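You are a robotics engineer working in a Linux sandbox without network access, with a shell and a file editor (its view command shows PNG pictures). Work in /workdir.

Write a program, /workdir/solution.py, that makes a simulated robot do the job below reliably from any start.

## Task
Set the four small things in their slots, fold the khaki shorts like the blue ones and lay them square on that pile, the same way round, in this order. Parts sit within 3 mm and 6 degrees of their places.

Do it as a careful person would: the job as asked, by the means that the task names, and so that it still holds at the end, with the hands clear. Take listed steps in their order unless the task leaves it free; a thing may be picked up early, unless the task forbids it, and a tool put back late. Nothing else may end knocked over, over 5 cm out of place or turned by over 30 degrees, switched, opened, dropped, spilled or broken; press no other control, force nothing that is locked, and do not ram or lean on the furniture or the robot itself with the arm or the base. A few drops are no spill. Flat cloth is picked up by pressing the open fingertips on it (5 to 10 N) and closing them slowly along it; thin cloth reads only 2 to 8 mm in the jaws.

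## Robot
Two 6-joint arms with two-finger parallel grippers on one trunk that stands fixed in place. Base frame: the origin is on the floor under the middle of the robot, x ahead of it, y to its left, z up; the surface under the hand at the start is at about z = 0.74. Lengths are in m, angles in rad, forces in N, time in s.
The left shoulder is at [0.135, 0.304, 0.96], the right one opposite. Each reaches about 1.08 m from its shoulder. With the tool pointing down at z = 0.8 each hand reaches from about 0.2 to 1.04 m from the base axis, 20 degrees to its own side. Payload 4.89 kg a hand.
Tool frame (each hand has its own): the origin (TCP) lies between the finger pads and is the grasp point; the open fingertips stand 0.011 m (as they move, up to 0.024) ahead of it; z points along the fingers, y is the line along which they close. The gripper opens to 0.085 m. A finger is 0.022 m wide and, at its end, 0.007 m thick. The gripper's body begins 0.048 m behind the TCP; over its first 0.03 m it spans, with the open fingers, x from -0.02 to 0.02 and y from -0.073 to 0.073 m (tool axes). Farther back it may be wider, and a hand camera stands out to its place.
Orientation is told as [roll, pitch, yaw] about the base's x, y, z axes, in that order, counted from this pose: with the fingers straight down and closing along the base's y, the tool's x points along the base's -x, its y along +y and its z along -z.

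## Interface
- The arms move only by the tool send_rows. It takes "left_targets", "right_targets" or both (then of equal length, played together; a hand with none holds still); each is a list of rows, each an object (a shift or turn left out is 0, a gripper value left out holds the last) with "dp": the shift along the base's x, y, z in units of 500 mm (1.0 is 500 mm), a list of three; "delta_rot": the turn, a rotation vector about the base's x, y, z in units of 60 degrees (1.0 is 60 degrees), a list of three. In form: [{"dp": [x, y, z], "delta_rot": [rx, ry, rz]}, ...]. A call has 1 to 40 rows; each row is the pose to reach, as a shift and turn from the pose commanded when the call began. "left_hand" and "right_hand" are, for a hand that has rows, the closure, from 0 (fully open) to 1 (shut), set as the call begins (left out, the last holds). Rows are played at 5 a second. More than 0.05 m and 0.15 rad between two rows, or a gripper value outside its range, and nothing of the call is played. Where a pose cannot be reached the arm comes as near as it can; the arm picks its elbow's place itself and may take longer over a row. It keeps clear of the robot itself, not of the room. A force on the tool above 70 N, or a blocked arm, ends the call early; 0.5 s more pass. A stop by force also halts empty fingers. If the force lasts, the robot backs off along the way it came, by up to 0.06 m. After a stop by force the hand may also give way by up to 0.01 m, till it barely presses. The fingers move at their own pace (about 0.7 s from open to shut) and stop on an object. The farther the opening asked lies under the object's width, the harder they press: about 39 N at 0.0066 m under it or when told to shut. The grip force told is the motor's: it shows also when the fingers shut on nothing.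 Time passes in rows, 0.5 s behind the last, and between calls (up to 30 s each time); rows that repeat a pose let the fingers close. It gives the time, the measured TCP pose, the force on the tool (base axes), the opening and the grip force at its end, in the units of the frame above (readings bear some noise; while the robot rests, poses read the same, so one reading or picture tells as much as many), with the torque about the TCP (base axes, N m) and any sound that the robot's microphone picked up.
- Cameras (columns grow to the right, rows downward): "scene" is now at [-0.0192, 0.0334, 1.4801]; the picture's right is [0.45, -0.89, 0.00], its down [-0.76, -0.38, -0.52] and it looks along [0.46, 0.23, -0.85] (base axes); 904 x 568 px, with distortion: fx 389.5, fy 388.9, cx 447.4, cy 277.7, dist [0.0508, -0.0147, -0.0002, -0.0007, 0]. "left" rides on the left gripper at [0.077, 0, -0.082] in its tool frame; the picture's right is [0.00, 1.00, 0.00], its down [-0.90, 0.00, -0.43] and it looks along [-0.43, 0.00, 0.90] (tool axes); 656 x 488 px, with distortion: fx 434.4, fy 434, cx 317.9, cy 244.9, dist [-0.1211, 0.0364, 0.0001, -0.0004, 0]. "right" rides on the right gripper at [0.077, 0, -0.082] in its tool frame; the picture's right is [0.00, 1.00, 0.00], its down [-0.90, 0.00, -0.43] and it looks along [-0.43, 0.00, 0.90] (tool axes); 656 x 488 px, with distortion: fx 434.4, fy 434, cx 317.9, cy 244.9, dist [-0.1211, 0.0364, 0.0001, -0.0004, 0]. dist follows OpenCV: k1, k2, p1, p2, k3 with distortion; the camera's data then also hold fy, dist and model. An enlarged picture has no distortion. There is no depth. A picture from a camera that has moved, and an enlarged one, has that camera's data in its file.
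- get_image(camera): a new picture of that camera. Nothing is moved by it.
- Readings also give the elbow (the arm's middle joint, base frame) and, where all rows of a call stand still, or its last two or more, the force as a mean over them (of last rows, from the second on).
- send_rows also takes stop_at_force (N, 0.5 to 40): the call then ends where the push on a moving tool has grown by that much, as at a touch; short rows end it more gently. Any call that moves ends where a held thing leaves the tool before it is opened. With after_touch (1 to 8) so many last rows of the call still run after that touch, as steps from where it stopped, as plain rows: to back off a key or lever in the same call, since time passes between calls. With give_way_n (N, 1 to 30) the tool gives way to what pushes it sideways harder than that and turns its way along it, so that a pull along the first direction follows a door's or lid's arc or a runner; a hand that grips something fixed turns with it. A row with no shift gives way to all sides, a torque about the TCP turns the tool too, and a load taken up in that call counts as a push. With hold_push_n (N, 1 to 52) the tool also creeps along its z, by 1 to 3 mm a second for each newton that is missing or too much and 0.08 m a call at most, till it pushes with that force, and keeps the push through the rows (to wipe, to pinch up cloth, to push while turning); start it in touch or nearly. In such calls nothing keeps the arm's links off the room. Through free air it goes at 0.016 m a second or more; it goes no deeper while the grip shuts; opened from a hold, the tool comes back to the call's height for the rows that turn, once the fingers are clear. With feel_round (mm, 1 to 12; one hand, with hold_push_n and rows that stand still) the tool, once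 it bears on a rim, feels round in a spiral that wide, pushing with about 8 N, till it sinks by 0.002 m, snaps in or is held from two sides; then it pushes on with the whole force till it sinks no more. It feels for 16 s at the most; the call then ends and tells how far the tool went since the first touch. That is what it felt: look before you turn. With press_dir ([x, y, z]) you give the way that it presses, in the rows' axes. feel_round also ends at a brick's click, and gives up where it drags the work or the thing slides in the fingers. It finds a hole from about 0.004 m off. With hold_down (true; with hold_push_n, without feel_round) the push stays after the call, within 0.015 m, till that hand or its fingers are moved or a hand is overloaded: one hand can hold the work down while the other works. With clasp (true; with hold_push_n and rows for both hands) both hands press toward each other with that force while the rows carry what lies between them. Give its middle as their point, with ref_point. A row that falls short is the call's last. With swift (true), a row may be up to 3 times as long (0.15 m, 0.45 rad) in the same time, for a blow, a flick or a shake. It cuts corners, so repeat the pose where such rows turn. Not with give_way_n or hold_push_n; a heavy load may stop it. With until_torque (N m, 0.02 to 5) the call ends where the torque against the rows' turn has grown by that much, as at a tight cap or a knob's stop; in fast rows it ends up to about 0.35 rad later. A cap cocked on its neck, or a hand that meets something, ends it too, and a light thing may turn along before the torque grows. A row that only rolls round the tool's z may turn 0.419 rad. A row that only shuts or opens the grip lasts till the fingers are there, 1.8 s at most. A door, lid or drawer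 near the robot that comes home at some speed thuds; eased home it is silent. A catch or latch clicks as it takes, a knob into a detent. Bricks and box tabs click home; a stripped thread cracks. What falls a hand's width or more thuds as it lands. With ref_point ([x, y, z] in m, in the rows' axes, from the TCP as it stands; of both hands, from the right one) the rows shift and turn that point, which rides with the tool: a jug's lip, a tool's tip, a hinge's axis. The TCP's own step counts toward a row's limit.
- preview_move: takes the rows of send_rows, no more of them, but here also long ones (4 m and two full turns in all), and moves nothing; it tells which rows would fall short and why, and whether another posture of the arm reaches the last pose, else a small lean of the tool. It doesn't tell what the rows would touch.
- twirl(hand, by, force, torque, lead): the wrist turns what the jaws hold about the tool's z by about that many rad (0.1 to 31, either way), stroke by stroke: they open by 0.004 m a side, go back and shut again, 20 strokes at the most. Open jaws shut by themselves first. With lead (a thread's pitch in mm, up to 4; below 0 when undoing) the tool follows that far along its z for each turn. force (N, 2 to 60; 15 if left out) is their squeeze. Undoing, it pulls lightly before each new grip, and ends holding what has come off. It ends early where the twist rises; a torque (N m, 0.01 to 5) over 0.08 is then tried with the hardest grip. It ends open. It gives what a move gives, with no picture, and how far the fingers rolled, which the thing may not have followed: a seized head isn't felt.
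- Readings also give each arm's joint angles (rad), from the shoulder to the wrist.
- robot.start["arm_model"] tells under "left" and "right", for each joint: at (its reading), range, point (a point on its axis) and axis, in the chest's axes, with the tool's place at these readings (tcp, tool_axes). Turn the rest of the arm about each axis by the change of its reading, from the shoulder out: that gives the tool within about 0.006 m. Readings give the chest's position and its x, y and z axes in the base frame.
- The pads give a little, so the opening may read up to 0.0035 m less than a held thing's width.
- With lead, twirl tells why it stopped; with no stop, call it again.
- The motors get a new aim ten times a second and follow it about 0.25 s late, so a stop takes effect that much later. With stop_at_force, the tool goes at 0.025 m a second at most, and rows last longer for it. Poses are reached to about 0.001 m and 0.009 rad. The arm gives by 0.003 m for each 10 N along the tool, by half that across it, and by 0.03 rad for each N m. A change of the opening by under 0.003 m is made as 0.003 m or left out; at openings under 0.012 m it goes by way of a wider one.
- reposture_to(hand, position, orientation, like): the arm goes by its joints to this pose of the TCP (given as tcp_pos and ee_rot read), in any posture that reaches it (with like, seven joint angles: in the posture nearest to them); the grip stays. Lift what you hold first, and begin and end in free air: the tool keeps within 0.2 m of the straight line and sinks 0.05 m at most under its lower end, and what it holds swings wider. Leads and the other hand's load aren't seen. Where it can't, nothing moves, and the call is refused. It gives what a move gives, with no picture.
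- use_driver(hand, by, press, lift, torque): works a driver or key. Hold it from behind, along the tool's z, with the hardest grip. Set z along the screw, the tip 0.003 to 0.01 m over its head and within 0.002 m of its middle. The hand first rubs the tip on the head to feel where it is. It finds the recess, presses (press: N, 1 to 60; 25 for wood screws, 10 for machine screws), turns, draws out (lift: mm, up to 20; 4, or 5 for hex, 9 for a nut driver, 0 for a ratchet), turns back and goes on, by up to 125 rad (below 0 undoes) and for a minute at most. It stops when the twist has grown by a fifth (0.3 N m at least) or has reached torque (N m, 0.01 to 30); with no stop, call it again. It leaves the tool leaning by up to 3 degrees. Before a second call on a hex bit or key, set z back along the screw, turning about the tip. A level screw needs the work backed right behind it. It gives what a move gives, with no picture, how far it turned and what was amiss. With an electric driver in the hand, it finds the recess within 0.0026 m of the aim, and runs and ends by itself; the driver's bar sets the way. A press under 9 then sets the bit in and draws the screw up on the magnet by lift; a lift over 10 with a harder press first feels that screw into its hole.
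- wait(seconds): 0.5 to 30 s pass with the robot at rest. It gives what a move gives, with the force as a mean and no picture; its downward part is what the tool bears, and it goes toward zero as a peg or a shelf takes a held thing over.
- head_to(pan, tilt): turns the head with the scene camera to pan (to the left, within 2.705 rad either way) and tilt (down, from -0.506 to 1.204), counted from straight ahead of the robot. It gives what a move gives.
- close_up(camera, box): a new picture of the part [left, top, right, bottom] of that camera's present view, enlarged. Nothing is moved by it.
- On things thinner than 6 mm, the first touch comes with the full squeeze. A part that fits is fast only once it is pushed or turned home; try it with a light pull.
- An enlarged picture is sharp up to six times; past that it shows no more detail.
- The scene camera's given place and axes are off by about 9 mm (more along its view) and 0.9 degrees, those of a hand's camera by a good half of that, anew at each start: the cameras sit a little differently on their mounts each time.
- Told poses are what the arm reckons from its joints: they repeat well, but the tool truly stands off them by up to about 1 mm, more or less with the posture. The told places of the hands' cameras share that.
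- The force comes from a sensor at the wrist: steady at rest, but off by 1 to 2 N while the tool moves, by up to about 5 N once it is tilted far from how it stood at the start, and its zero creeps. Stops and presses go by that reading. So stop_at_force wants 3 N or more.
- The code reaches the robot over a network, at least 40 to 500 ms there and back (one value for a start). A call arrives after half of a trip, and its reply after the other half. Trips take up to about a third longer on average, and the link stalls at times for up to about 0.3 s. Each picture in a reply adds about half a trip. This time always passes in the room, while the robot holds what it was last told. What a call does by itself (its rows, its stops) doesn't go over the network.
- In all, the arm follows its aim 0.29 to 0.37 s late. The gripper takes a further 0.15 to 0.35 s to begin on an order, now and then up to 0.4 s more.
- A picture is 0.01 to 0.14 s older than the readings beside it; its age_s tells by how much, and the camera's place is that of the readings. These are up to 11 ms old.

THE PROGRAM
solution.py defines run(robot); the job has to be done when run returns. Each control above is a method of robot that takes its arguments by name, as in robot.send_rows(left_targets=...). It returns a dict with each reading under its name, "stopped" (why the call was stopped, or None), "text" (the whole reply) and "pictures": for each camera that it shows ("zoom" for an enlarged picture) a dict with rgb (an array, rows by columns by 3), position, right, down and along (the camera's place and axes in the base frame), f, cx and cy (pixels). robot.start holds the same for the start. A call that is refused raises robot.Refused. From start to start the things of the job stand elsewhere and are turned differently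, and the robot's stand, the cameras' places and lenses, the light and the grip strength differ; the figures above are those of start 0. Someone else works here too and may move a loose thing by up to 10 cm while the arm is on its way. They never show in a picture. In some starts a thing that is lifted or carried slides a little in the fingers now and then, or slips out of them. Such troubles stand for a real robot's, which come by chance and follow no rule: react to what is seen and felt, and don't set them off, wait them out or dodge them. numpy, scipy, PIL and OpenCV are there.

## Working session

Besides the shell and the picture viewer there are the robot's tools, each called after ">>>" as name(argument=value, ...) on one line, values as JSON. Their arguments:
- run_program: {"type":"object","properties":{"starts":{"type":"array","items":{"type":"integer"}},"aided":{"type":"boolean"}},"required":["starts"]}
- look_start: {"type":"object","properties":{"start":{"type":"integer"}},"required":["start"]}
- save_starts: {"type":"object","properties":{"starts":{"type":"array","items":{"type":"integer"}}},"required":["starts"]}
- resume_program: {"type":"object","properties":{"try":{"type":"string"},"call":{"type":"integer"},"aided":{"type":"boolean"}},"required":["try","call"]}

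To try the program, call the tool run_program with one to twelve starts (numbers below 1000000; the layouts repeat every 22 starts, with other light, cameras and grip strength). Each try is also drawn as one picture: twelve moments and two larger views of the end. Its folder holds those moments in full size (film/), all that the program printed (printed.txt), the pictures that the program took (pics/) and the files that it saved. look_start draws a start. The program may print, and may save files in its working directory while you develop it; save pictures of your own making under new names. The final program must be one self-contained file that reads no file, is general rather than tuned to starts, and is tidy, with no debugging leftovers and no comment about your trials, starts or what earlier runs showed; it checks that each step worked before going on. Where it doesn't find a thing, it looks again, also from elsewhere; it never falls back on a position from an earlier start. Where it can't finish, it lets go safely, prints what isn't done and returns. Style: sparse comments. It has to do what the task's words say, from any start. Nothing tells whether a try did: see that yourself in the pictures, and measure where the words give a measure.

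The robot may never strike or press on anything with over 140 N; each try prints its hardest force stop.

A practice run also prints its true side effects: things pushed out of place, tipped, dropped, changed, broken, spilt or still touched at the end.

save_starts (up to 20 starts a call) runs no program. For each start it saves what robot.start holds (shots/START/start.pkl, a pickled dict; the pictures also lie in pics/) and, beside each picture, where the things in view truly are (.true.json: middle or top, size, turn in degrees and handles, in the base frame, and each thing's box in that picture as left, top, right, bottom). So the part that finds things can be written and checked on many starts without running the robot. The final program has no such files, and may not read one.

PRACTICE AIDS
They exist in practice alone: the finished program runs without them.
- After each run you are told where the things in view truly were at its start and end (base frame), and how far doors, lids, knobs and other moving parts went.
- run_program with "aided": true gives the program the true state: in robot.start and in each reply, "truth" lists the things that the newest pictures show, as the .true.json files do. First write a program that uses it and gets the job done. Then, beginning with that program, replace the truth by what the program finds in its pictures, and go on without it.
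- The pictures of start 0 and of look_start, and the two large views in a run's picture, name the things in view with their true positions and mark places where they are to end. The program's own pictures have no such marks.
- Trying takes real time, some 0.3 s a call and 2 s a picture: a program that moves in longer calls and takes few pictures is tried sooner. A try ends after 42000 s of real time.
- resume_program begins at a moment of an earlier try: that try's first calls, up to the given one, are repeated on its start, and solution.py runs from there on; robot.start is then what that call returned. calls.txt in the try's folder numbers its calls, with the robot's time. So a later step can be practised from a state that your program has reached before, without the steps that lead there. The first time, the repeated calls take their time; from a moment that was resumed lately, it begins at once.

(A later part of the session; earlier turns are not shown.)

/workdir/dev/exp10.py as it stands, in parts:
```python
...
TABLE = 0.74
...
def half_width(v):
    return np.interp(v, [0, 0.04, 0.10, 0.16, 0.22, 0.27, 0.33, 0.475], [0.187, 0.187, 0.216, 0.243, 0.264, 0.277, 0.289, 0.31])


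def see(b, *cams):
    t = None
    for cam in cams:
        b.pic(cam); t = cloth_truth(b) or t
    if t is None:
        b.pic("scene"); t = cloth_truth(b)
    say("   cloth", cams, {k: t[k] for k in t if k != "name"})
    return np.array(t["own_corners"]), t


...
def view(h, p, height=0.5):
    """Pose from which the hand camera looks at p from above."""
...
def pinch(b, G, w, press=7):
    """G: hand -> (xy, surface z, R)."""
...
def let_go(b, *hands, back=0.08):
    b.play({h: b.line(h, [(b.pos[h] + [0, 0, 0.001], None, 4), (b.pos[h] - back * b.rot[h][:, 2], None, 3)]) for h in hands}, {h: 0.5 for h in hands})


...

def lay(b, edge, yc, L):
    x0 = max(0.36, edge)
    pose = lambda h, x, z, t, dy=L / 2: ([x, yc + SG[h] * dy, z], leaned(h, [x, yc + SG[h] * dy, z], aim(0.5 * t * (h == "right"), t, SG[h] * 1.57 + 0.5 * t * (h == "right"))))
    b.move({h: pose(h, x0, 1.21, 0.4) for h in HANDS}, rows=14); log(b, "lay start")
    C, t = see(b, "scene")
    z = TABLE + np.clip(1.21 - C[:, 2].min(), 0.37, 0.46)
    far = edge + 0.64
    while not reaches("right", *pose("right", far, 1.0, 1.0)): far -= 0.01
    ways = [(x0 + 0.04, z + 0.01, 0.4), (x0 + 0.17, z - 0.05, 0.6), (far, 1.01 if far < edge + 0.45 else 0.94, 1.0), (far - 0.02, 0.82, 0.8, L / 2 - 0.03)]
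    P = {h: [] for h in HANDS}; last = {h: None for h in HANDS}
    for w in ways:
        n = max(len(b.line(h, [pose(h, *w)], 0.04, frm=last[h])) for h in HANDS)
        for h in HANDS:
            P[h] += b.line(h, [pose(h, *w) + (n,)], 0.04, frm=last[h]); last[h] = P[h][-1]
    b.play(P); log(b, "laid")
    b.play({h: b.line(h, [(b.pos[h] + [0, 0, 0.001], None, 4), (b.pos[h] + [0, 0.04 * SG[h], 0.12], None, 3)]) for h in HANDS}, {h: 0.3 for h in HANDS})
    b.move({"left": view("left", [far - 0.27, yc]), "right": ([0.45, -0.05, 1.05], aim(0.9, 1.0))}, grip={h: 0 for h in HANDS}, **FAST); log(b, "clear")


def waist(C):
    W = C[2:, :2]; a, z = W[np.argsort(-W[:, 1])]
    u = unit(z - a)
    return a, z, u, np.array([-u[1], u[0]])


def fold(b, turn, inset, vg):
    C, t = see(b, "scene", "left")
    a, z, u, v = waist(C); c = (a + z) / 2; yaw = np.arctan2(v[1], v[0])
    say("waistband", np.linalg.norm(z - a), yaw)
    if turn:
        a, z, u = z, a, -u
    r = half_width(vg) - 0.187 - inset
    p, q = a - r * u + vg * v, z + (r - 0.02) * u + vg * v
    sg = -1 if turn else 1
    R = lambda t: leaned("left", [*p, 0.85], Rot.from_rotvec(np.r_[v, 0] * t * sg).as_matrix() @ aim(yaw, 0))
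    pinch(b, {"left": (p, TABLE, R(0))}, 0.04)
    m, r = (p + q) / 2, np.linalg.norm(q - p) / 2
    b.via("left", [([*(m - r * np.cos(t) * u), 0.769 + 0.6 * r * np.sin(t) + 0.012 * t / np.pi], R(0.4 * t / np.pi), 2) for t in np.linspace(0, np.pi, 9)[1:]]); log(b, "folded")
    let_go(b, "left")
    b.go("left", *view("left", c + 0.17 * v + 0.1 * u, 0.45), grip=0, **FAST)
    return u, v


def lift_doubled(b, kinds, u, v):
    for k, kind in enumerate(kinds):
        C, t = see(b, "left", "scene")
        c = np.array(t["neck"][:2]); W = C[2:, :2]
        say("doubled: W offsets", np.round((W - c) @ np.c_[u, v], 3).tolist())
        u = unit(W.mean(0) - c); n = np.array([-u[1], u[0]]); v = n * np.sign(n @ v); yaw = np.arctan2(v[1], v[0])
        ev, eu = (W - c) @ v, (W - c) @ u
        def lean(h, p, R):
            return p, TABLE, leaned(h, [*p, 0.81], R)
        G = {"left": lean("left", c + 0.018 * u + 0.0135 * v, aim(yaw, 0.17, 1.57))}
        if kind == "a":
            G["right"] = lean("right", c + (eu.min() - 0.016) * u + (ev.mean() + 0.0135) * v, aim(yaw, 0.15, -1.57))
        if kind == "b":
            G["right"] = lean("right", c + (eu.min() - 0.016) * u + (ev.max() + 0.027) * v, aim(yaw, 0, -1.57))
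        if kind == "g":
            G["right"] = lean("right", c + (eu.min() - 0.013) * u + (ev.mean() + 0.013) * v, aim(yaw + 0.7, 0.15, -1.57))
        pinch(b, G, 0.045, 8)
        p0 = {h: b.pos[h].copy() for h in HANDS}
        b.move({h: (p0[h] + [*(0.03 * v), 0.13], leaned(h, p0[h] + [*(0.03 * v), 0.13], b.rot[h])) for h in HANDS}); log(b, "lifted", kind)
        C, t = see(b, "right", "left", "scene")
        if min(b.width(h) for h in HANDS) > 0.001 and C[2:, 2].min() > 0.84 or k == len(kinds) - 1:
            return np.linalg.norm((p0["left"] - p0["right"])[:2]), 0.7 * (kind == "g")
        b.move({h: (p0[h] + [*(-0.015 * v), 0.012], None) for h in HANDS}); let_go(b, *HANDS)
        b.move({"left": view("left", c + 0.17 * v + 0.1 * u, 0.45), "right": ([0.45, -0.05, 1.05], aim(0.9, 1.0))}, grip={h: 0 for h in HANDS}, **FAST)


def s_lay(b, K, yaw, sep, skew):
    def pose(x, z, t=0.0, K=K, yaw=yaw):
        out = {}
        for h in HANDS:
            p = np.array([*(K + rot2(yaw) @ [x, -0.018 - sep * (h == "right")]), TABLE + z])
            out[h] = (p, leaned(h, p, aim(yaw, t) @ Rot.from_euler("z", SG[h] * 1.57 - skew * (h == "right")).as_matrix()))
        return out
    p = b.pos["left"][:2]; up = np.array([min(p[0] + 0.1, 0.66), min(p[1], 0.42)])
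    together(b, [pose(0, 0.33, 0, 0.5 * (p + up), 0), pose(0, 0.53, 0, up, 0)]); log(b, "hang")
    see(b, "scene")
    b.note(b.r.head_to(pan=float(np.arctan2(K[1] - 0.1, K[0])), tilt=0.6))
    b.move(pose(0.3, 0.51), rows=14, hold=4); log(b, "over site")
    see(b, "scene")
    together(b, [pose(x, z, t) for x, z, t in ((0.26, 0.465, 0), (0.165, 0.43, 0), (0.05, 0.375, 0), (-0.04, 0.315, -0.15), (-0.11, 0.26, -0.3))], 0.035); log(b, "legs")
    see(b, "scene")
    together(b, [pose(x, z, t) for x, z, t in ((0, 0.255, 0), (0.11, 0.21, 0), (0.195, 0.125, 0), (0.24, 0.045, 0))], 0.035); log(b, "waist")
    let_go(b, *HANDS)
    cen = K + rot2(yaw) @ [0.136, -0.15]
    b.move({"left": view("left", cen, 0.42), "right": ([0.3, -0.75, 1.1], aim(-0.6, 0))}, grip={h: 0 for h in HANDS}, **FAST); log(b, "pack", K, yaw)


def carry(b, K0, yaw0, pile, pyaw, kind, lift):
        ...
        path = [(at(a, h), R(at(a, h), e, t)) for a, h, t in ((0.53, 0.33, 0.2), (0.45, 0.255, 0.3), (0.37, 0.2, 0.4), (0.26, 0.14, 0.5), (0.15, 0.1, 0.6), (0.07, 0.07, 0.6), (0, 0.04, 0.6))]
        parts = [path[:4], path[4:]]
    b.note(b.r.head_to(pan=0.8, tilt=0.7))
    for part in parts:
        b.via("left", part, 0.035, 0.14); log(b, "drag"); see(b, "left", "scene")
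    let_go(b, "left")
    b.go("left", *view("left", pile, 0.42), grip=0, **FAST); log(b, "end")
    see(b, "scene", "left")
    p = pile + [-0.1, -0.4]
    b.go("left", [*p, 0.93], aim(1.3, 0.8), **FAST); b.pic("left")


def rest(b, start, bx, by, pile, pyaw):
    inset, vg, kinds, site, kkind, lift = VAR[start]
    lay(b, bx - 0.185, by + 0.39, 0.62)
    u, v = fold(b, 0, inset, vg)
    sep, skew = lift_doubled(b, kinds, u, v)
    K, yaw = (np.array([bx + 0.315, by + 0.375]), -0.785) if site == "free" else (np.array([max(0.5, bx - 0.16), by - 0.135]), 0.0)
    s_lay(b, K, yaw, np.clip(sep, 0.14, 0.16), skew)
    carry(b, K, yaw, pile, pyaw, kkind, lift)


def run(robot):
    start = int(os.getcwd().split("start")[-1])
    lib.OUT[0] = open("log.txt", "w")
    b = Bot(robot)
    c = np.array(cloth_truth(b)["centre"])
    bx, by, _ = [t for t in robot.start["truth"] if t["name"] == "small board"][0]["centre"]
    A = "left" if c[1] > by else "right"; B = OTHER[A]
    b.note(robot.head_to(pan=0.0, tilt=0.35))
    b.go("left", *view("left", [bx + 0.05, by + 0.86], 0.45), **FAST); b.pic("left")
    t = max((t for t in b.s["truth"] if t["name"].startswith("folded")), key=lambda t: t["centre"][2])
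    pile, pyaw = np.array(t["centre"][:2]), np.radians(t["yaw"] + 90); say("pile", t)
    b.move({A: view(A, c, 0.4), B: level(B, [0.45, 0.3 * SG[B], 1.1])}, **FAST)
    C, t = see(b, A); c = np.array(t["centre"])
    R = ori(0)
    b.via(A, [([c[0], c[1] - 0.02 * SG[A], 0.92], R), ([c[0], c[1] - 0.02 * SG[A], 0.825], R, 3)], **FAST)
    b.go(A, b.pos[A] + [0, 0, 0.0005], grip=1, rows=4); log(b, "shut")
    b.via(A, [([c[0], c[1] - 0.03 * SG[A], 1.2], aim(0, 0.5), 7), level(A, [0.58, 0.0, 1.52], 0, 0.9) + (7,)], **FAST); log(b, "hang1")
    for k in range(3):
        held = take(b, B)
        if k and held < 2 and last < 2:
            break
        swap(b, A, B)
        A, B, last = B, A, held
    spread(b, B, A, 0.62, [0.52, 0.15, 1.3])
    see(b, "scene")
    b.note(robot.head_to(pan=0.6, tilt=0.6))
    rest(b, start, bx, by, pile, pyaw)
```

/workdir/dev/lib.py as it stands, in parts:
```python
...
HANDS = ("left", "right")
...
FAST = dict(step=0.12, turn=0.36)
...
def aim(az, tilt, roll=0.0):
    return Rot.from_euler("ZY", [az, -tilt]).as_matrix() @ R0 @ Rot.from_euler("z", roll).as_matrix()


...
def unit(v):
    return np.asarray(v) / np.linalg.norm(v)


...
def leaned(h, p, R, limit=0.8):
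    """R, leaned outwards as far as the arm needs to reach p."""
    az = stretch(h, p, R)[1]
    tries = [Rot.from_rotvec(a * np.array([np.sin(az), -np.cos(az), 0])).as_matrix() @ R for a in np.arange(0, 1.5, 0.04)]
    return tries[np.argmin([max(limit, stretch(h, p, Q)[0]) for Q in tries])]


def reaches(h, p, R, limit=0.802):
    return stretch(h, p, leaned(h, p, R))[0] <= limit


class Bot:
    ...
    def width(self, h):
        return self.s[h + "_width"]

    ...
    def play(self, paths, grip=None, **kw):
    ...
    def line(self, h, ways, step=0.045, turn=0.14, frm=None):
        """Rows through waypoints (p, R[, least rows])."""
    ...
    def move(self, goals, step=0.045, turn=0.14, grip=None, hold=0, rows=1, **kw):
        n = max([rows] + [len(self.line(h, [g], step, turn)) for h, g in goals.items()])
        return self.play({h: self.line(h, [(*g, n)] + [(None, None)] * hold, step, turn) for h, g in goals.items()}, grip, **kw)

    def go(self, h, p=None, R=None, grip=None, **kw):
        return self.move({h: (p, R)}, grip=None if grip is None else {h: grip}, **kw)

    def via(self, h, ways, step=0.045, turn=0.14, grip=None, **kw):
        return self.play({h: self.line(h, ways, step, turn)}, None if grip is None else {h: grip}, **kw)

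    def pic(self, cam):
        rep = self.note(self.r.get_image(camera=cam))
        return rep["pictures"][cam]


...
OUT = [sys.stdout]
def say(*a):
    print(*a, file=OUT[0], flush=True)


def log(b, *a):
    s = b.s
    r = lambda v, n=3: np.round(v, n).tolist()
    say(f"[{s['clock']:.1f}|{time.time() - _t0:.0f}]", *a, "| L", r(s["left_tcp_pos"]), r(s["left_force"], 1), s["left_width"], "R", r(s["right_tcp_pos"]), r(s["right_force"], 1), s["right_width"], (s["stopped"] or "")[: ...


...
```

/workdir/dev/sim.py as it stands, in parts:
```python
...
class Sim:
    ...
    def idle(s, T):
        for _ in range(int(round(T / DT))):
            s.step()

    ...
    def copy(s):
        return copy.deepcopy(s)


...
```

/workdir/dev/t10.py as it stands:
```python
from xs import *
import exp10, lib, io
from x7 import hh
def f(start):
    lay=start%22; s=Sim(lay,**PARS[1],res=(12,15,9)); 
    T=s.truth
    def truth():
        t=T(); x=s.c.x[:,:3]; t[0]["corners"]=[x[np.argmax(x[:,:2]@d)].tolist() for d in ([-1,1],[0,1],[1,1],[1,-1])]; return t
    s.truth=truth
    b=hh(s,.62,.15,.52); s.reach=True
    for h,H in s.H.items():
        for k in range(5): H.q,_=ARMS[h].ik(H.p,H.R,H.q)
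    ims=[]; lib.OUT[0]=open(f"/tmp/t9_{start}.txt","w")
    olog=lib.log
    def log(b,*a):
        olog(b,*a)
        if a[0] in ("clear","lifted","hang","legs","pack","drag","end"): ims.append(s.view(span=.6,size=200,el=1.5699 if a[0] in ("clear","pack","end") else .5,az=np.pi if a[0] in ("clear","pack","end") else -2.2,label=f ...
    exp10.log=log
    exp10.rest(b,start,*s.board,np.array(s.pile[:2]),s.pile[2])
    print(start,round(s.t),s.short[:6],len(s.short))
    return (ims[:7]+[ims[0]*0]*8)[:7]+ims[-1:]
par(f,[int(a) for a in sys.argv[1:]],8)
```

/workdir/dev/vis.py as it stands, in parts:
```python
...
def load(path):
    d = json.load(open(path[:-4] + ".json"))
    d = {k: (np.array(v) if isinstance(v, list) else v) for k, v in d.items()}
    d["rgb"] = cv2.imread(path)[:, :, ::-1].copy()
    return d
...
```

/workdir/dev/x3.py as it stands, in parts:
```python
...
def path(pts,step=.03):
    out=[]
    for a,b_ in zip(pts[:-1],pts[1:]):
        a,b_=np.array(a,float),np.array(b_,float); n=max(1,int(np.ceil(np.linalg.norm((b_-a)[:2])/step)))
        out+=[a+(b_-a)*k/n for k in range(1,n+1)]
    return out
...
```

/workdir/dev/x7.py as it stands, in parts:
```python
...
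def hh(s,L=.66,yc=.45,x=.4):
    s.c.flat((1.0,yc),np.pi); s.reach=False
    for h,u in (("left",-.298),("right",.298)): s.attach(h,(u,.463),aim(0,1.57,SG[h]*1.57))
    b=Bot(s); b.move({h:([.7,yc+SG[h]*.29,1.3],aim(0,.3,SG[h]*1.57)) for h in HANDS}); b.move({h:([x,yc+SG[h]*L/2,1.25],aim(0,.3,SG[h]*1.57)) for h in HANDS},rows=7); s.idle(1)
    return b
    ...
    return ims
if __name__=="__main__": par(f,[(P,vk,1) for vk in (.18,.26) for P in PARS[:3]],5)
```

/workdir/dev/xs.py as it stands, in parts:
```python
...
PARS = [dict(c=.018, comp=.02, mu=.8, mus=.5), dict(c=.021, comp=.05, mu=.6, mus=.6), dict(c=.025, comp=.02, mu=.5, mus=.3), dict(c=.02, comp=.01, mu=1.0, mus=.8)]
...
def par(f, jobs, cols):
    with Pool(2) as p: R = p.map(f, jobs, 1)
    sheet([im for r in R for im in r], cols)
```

View /workdir/pics/m.png

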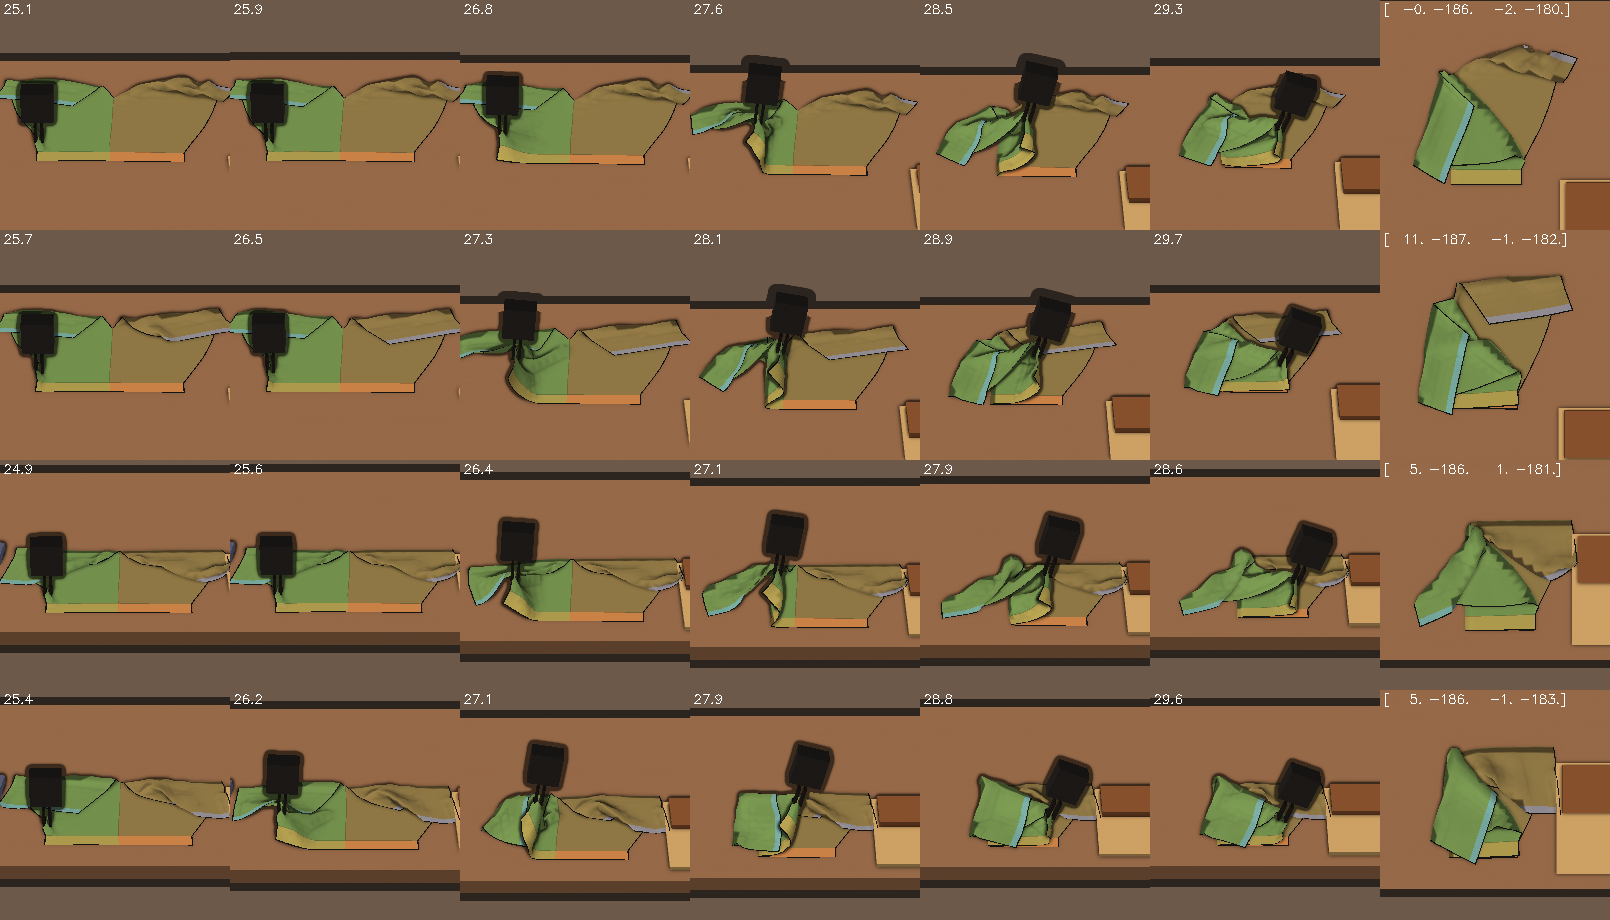

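```bash
cd /workdir/dev && python3 - <<'E'
s=open('exp10.py').read()
s=s.replace("def lay(b, edge, yc, L):","def lay(b, edge, yc, L, dx=0.12, dy=0.05):")
s=s.replace('''    b.play(P); log(b, "laid")''','''    x = far + dx
    while not reaches("left", *pose("left", x, 0.86, 0.8, dy)): x -= 0.01
    k = len(P["left"]) - 4
    P["left"] = P["left"][:k] + b.line("left", [pose("left", (x + far) / 2, 0.92, 0.8, L / 4 + dy / 2), pose("left", x, 0.82, 0.8, dy)], 0.04, frm=P["left"][k - 1])
    b.play(P); log(b, "laid")''')
open('exp10.py','w').write(s)
E
cat > x12.py <<'E'
from xs import *
import exp10 as E, lib
from x7 import hh
NO={"left":(np.zeros(3),np.eye(3),0)}
def f(job):
    lay,P,dx,dy,vg=job; s=Sim(lay,**P); lib.OUT[0]=open("/dev/null","w"); S=200
    b=hh(s,.62,.15,.52); E.lay(b,s.board[0]-.185,s.board[1]+.39,.62,dx,dy); ims=[s.view(span=.7,size=S,hands=NO,label=f"L{lay} {dx} {dy} {vg}")]
    E.fold(b,0,.02,vg); m=s.c.marks
    return ims+[s.view(span=.6,size=S,hands=NO,label=str(np.round((s.c.x[[m['W0'],m['W1']]]-s.c.x[m['C']])[:,:2]*1e3).ravel().astype(int)))]
par(f,[(l,P,*j) for j in ((.12,.2,.09),(.12,.05,.07),(.12,-.05,.07),(.18,.2,.09),(.18,.1,.09),(.12,.2,.14)) for l in (0,12) for P in PARS[:2]],8)
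E
time python3 x12.py
```

```text
real	1m13.016s
user	2m22.203s
sys	0m1.071s
```

View /workdir/pics/m.png

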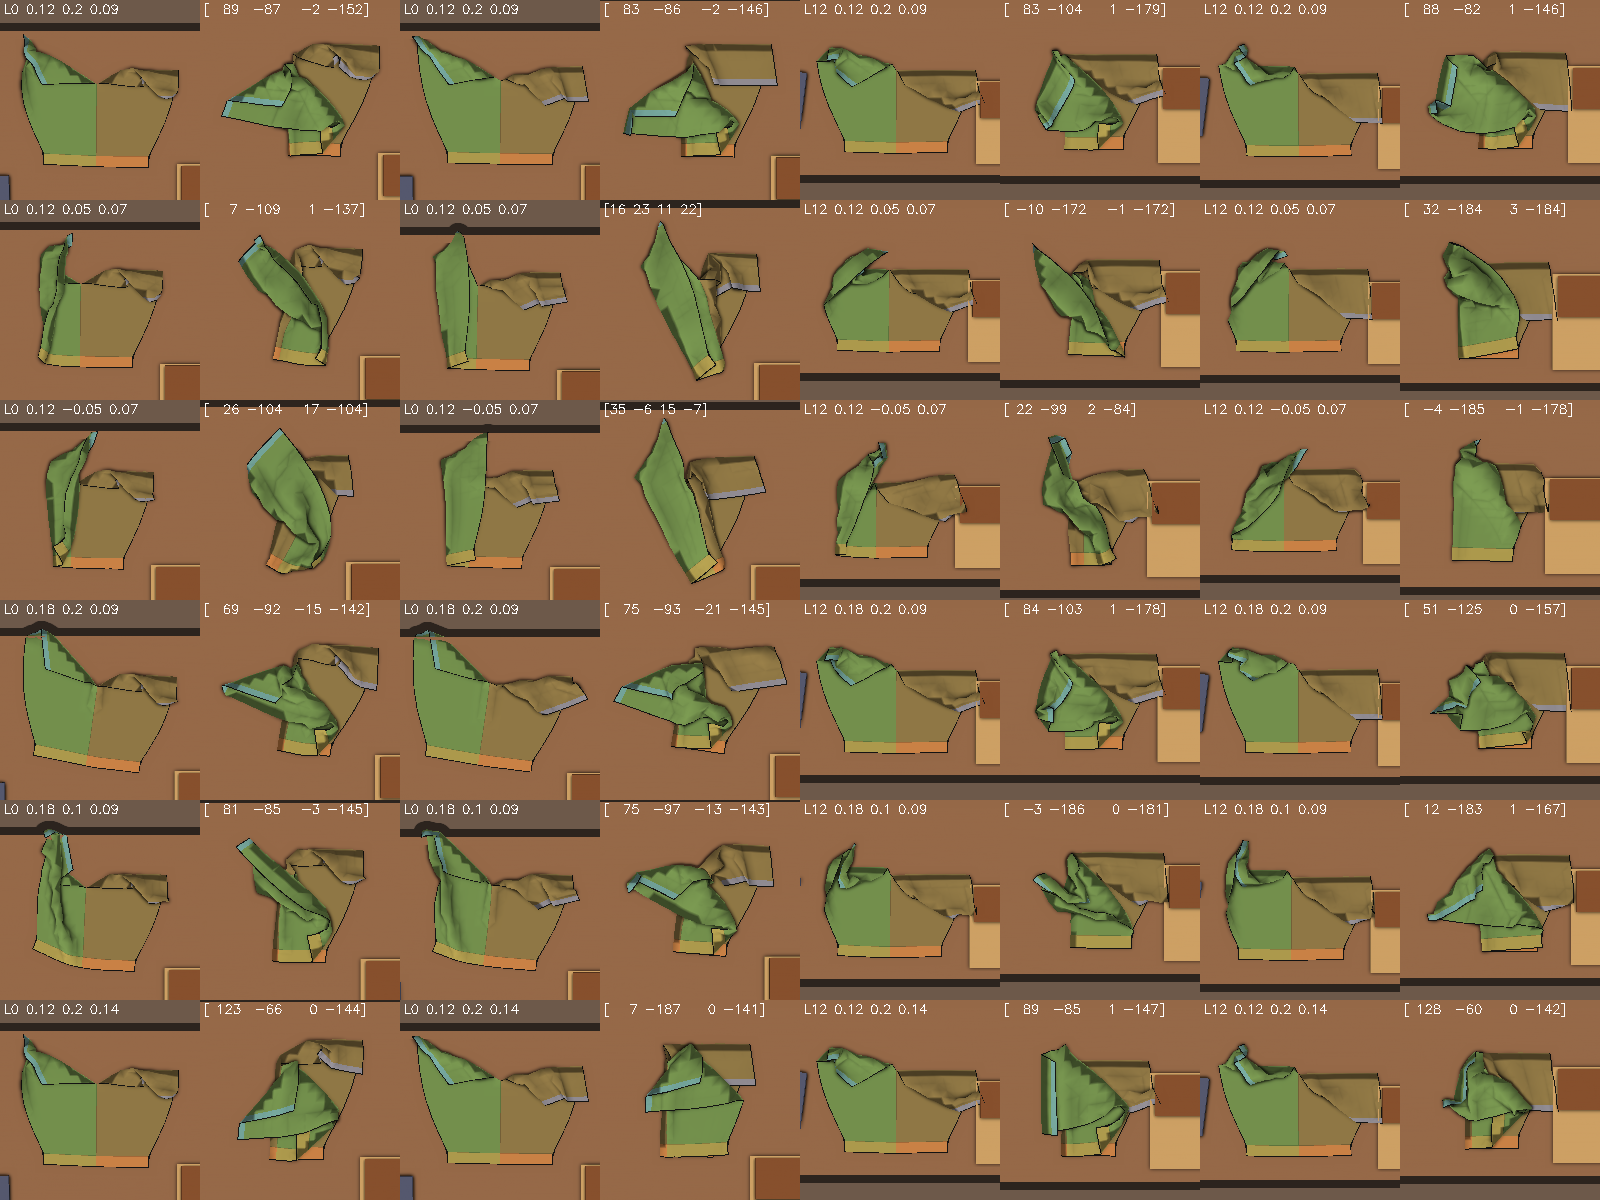

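```bash
cd /workdir/dev && cat > x13.py <<'E'
from xs import *
import exp10 as E, lib, pickle
from x7 import hh
NO={"left":(np.zeros(3),np.eye(3),0)}
def laid(lay,k,dx,dy):
    fn=f"/tmp/laid_{lay}_{k}_{dx}_{dy}.pkl"; s=Sim(lay,res=(12,15,9),**PARS[k]); lib.OUT[0]=open("/dev/null","w")
    if not os.path.exists(fn):
        b=hh(s,.62,.15,.52); E.lay(b,s.board[0]-.185,s.board[1]+.39,.62,dx,dy); pickle.dump(s.c.x.copy(),open(fn,"wb"))
        s=Sim(lay,res=(12,15,9),**PARS[k])
    s.c.x[:]=pickle.load(open(fn,"rb")); s.c.v[:]=0; s.calm=40; s.reach=False
    return s,Bot(s)
def f(job):
    lay,k,dx,dy,vg,inc=job; s,b=laid(lay,k,dx,dy); S=200
    a,z,u,v=E.waist(np.array(s.truth()[0]["own_corners"])); c=(a+z)/2; yaw=np.arctan2(v[1],v[0])
    R=lambda t:Rot.from_rotvec(np.r_[v,0]*t).as_matrix()@aim(yaw,0)
    r=E.half_width(vg)-.02; E.pinch(b,{"left":(c-r*u+vg*v,.74,R(0))},.04)
    b.via("left",[([*(c-(r-.02*t/np.pi)*np.cos(t)*u+(vg+.85*r*np.sin(t)*np.sin(inc))*v),.769+.75*r*np.sin(t)*np.cos(inc)+.012*t/np.pi],R(.4*t/np.pi),2) for t in np.linspace(0,np.pi,9)[1:]])
    E.let_go(b,"left"); s.idle(.5); m=s.c.marks
    im=s.view(span=.6,size=S,hands=NO,label=str(np.round((s.c.x[[m['W0'],m['W1']]]-s.c.x[m['C']])[:,:2]*1e3).ravel().astype(int)))
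    cv2.putText(im,f"L{lay} P{k} {dx} {dy} {vg} {inc}",(3,S-5),0,.4,(255,255,255)); return [im]
if __name__=="__main__": par(f,[(l,k,*d,vg,inc) for vg,inc in ((.018,.6),(.018,1.0),(.05,.3),(.05,.7),(.09,.4)) for l,d in ((0,(.1,.27)),(12,(0,.28))) for k in range(4)],8)
E
time python3 x13.py
```

```text
real	2m13.697s
user	4m18.471s
sys	0m0.807s
```

View /workdir/pics/m.png

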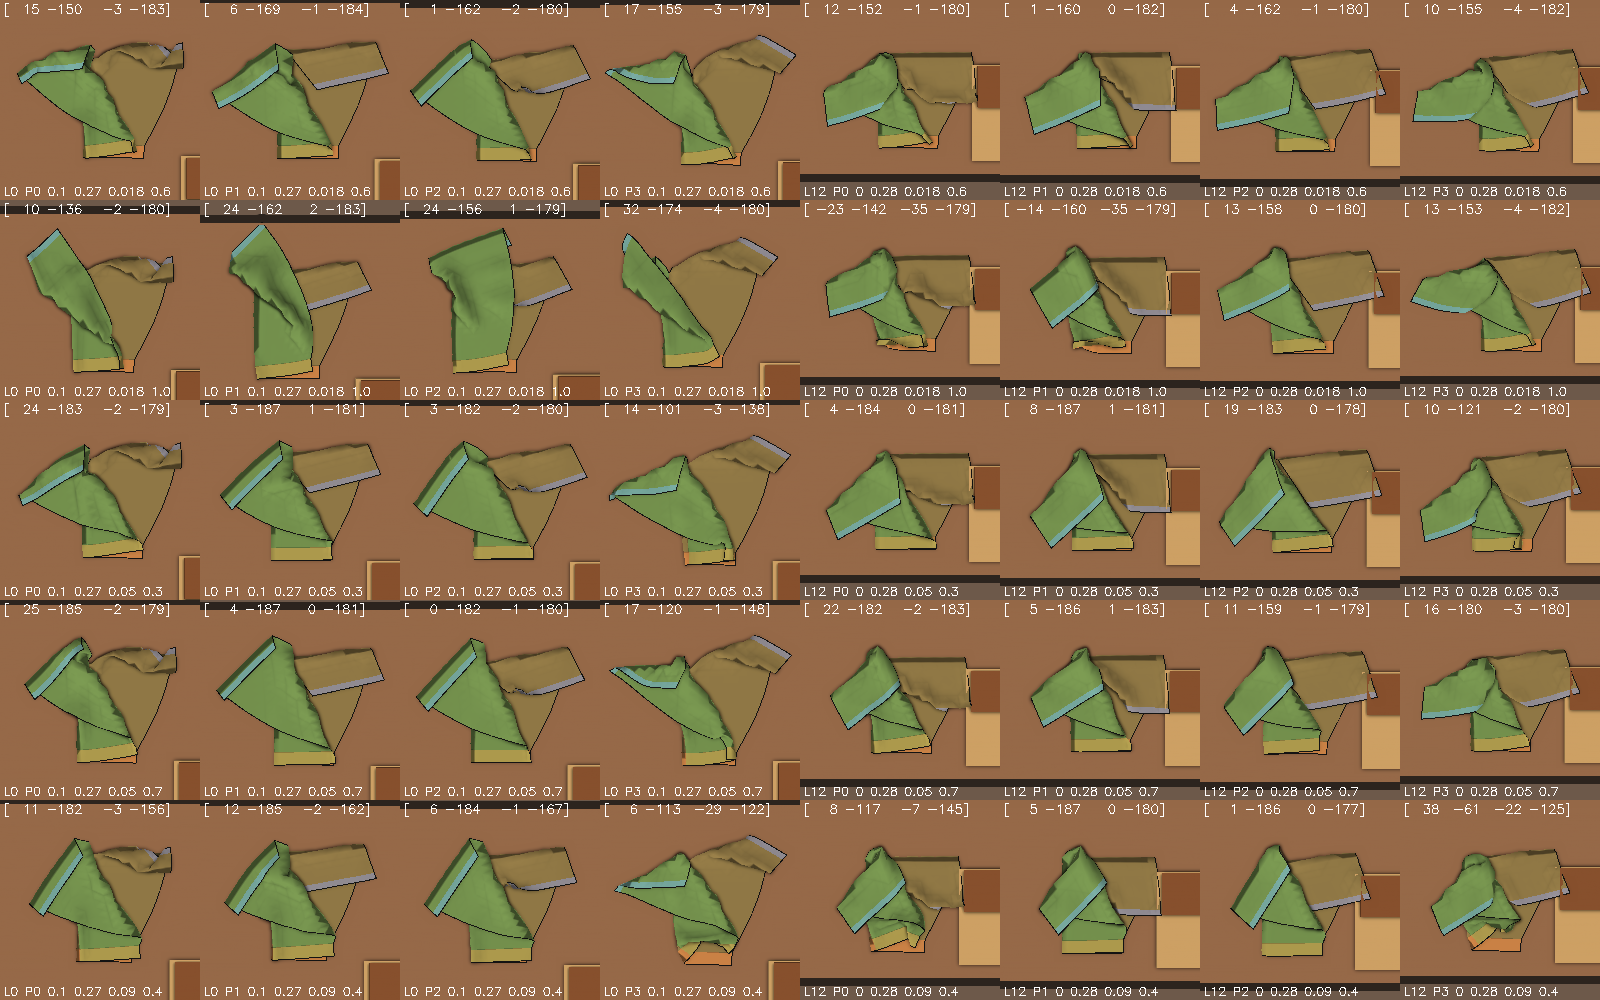

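```bash
cd /workdir/dev
python3 - <<'E'
s=open('exp10.py').read()
a=s.index("    x = far + dx"); z=s.index('    b.play(P); log(b, "laid")')
s=s[:a]+s[z:]
s=s.replace("def lay(b, edge, yc, L, dx=0.12, dy=0.05):","def lay(b, edge, yc, L, dx=0, dy=0):")
a=s.index("def fold("); z=s.index("def lift_doubled")
s=s[:a]+'''def fold(b, inc, inset, vg):
    C, t = see(b, "scene", "left")
    a, z, u, v = waist(C); c = (a + z) / 2; yaw = np.arctan2(v[1], v[0])
    say("waistband", np.linalg.norm(z - a), yaw)
    r = np.linalg.norm(z - a) / 2 + half_width(vg) - 0.187 - inset; p = c - r * u + vg * v
    short = np.interp(vg, [0.018, 0.05], [0.005, 0.018])
    R = lambda t: leaned("left", [*p, 0.85], Rot.from_rotvec(np.r_[v, 0] * t).as_matrix() @ aim(yaw, 0))
    pinch(b, {"left": (p, TABLE, R(0))}, 0.04)
    b.via("left", [([*(c - (r - short * t / np.pi) * np.cos(t) * u + (vg + 0.85 * r * np.sin(t) * np.sin(inc)) * v), 0.769 + 0.75 * r * np.sin(t) * np.cos(inc) + 0.012 * t / np.pi], R(0.4 * t / np.pi), 2) for t in np.linspace(0, np.pi, 9)[1:]]); log(b, "folded")
    b.pic("left")
    let_go(b, "left")
    b.go("left", *view("left", c + 0.12 * v + 0.1 * u, 0.42), grip=0, **FAST)
    return u, v


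'''+s[z:]
s=s.replace("fold(b, 0, inset, vg)","fold(b, 0.65, inset, vg)")
s=s.replace(".09, \"",".035, \"").replace(".07, \"",".02, \"").replace(".11, \"",".05, \"")
open('exp10.py','w').write(s)
t=open('t10.py').read().replace("s.short[:6],len(s.short))","s.short[:6],len(s.short),flush=True)")
open('t10.py','w').write(t)
E
grep -n "^VAR" -A3 exp10.py; time python3 t10.py 66 6 14 9 5 12
```

```text
6:VAR = {66: (.02, .035, "agb", "free", "along", .10), 88: (.03, .035, "bag", "free", "across", .10), 110: (.02, .02, "gab", "free", "along", .07), 132: (.03, .05, "abg", "strip", "along", 0),
7-       6: (.03, .035, "gab", "free", "along", .13), 17: (.02, .05, "agb", "strip", "across", 0), 14: (.02, .035, "agb", "strip", "along", 0), 9: (.025, .02, "bga", "free", "across", .07), 7: (.025, .035, "agb", "free", "along", .10),
8-       5: (.02, .035, "agb", "strip", "along", 0), 12: (.03, .035, "gab", "strip", "along", 0), 15: (.025, .035, "agb", "strip", "across", 0)}
9-HD = 2.31
6 93 [(86.6, 'left', [0.471, 1.14, 0.878], 0.01)] 1
66 93 [(90.8, 'left', 'wrist', [0.33, 0.48, 0.93], 1.03, 0.75, 0.15)] 1
9 113 [(111.5, 'left', 'wrist', [0.31, 0.59, 0.93], 0.43, 0.92, 0.11)] 1
14 134 [(10.3, 'right', [0.81, 0.34, 0.82], 0.003), (15.1, 'right', [0.81, 0.34, 0.82], 0.003), (15.1, 'right', [0.81, 0.34, 0.82], 0.003), (15.1, 'right', [0.81, 0.34, 0.821], 0.003), (15.1, 'right', [0.81, 0.34, 0.821], 0.003), (69.6, 'right', [0.534, 0.606, 0.805], 0.056)] 16
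5 116 [] 0
12 133 [(67.9, 'right', [0.746, 0.414, 0.805], 0.006), (69.9, 'right', [0.746, 0.414, 0.78], 0.01), (70.7, 'right', 'RAM', np.float64(-0.007)), (74.7, 'right', [0.753, 0.421, 0.745], 0.026), (75.4, 'right', 'RAM', np.float64(-0.007)), (75.8, 'right', [0.738, 0.408, 0.78], 0.0)] 15
real	2m46.480s
user	5m17.489s
sys	0m1.522s
```

View /workdir/pics/m.png

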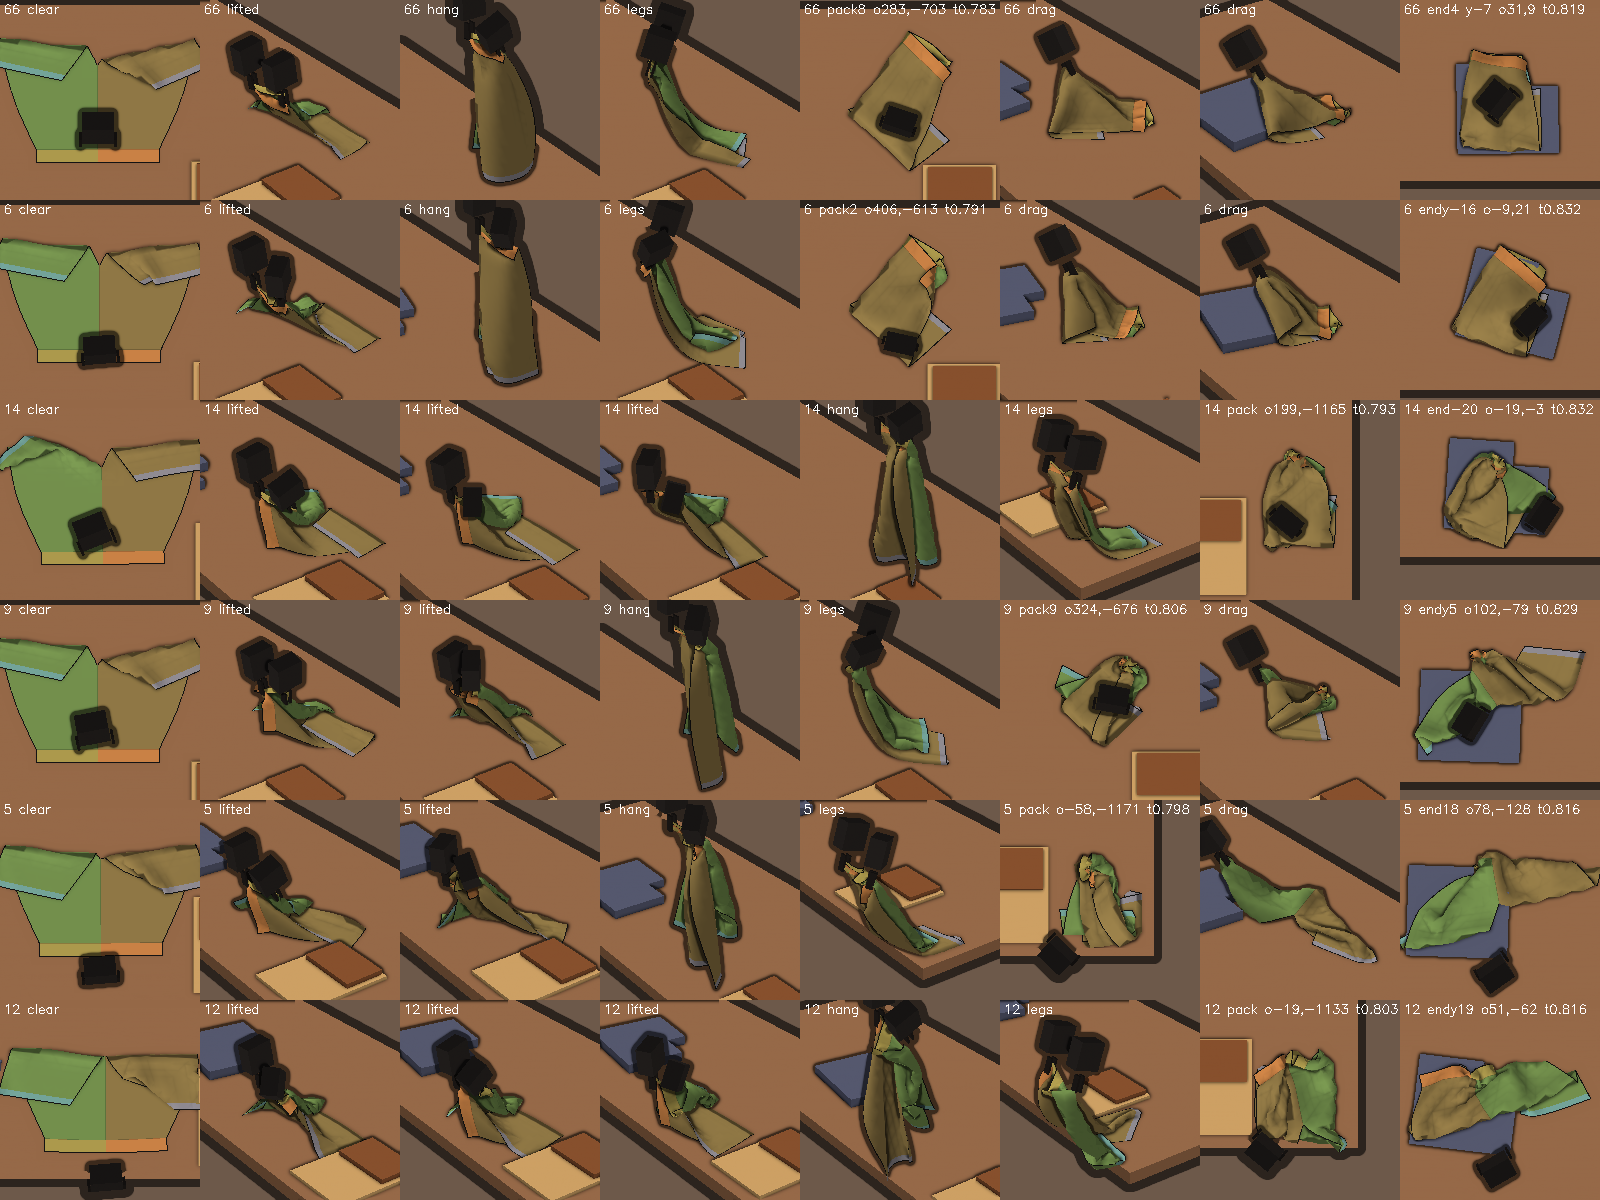

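```bash
cd /workdir/dev && python3 - <<'E'
s=open('exp10.py').read()
a=s.index("def lift_doubled"); z=s.index("def s_lay")
s=s[:a]+'''def lift_doubled(b, kinds, u, v):
    def lean(h, p, R):
        return {h: (p, TABLE, leaned(h, [*p, 0.81], R))}
    for k, kind in enumerate(kinds):
        C, t = see(b, "left", "scene")
        c = np.array(t["neck"][:2]); W = C[2:, :2]
        say("doubled: W offsets", np.round((W - c) @ np.c_[u, v], 3).tolist())
        u = unit(W.mean(0) - c); n = np.array([-u[1], u[0]]); v = n * np.sign(n @ v); yaw = np.arctan2(v[1], v[0])
        ev, eu = (W - c) @ v, (W - c) @ u
        b.go("left", *view("left", c - 0.12 * u + 0.05 * v, 0.42), **FAST)
        if kind == "a":
            G = lean("right", c + (eu.min() - 0.018) * u + (ev.min() + 0.015) * v, aim(yaw, 0.15, -1.57))
        if kind == "b":
            G = lean("right", c + (eu.min() - 0.018) * u + (ev.max() + 0.027) * v, aim(yaw, 0, -1.57))
        if kind == "g":
            G = lean("right", c + (eu.min() - 0.013) * u + (ev.mean() + 0.013) * v, aim(yaw + 0.7, 0.15, -1.57))
        pinch(b, G, 0.048, 8)
        p0 = b.pos["right"].copy()
        b.go("right", p0 + [0, 0, 0.05]); log(b, "lifted", kind)
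        C, t = see(b, "right", "left")
        if b.width("right") > 0.001 and C[2:, 2].min() > 0.775 or k == len(kinds) - 1:
            break
        b.go("right", p0 + [*(-0.005 * v), 0.008]); let_go(b, "right")
        b.move({"left": view("left", c + 0.12 * v + 0.1 * u, 0.42), "right": ([0.45, -0.05, 1.05], aim(0.9, 1.0))}, grip={h: 0 for h in HANDS}, **FAST)
    b.go("right", p0 + [*(0.004 * u), 0.012]); C, t = see(b, "left"); c = np.array(t["neck"][:2])
    pinch(b, lean("left", c + 0.016 * u + 0.015 * v, aim(yaw, 0.17, 1.57)), 0.048, 8)
    return np.linalg.norm((b.pos["left"] - b.pos["right"])[:2]), 0.7 * (kind == "g")


'''+s[z:]
s=s.replace('''    p = pile + [-0.1, -0.4]
    b.go("left", [*p, 0.93], aim(1.3, 0.8), **FAST); b.pic("left")''','''    p = np.array([max(0.62, pile[0] - 0.1), pile[1] - 0.3]); d = pile - p
    b.go("left", [*p, 0.95], aim(np.arctan2(d[1], d[0]), 0.5), **FAST); b.pic("left")''')
s=s.replace("np.clip(sep, 0.14, 0.16)","np.clip(sep + 0.004, 0.14, 0.165)")
s=s.replace("def run(robot):","def run(robot):\n    try:\n        main(robot)\n    except Exception:\n        import traceback; say(traceback.format_exc()); print(traceback.format_exc()[-300:])\n\n\ndef main(robot):")
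open('exp10.py','w').write(s)
E
time python3 t10.py 88 17; sed -n '/^def main/,$p' exp10.py
```

```text
17 104 [] 0
88 128 [] 0
def main(robot):
    start = int(os.getcwd().split("start")[-1])
    lib.OUT[0] = open("log.txt", "w")
    b = Bot(robot)
    c = np.array(cloth_truth(b)["centre"])
    bx, by, _ = [t for t in robot.start["truth"] if t["name"] == "small board"][0]["centre"]
    A = "left" if c[1] > by else "right"; B = OTHER[A]
    b.note(robot.head_to(pan=0.0, tilt=0.35))
    b.go("left", *view("left", [bx + 0.05, by + 0.86], 0.45), **FAST); b.pic("left")
    t = max((t for t in b.s["truth"] if t["name"].startswith("folded")), key=lambda t: t["centre"][2])
    pile, pyaw = np.array(t["centre"][:2]), np.radians(t["yaw"] + 90); say("pile", t)
    b.move({A: view(A, c, 0.4), B: level(B, [0.45, 0.3 * SG[B], 1.1])}, **FAST)
    C, t = see(b, A); c = np.array(t["centre"])
    R = ori(0)
    b.via(A, [([c[0], c[1] - 0.02 * SG[A], 0.92], R), ([c[0], c[1] - 0.02 * SG[A], 0.825], R, 3)], **FAST)
    b.go(A, b.pos[A] + [0, 0, 0.0005], grip=1, rows=4); log(b, "shut")
    b.via(A, [([c[0], c[1] - 0.03 * SG[A], 1.2], aim(0, 0.5), 7), level(A, [0.58, 0.0, 1.52], 0, 0.9) + (7,)], **FAST); log(b, "hang1")
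    for k in range(3):
        held = take(b, B)
        if k and held < 2 and last < 2:
            break
        swap(b, A, B)
        A, B, last = B, A, held
    spread(b, B, A, 0.62, [0.52, 0.15, 1.3])
    see(b, "scene")
    b.note(robot.head_to(pan=0.6, tilt=0.6))
    rest(b, start, bx, by, pile, pyaw)
real	0m50.227s
user	1m37.089s
sys	0m0.495s
```

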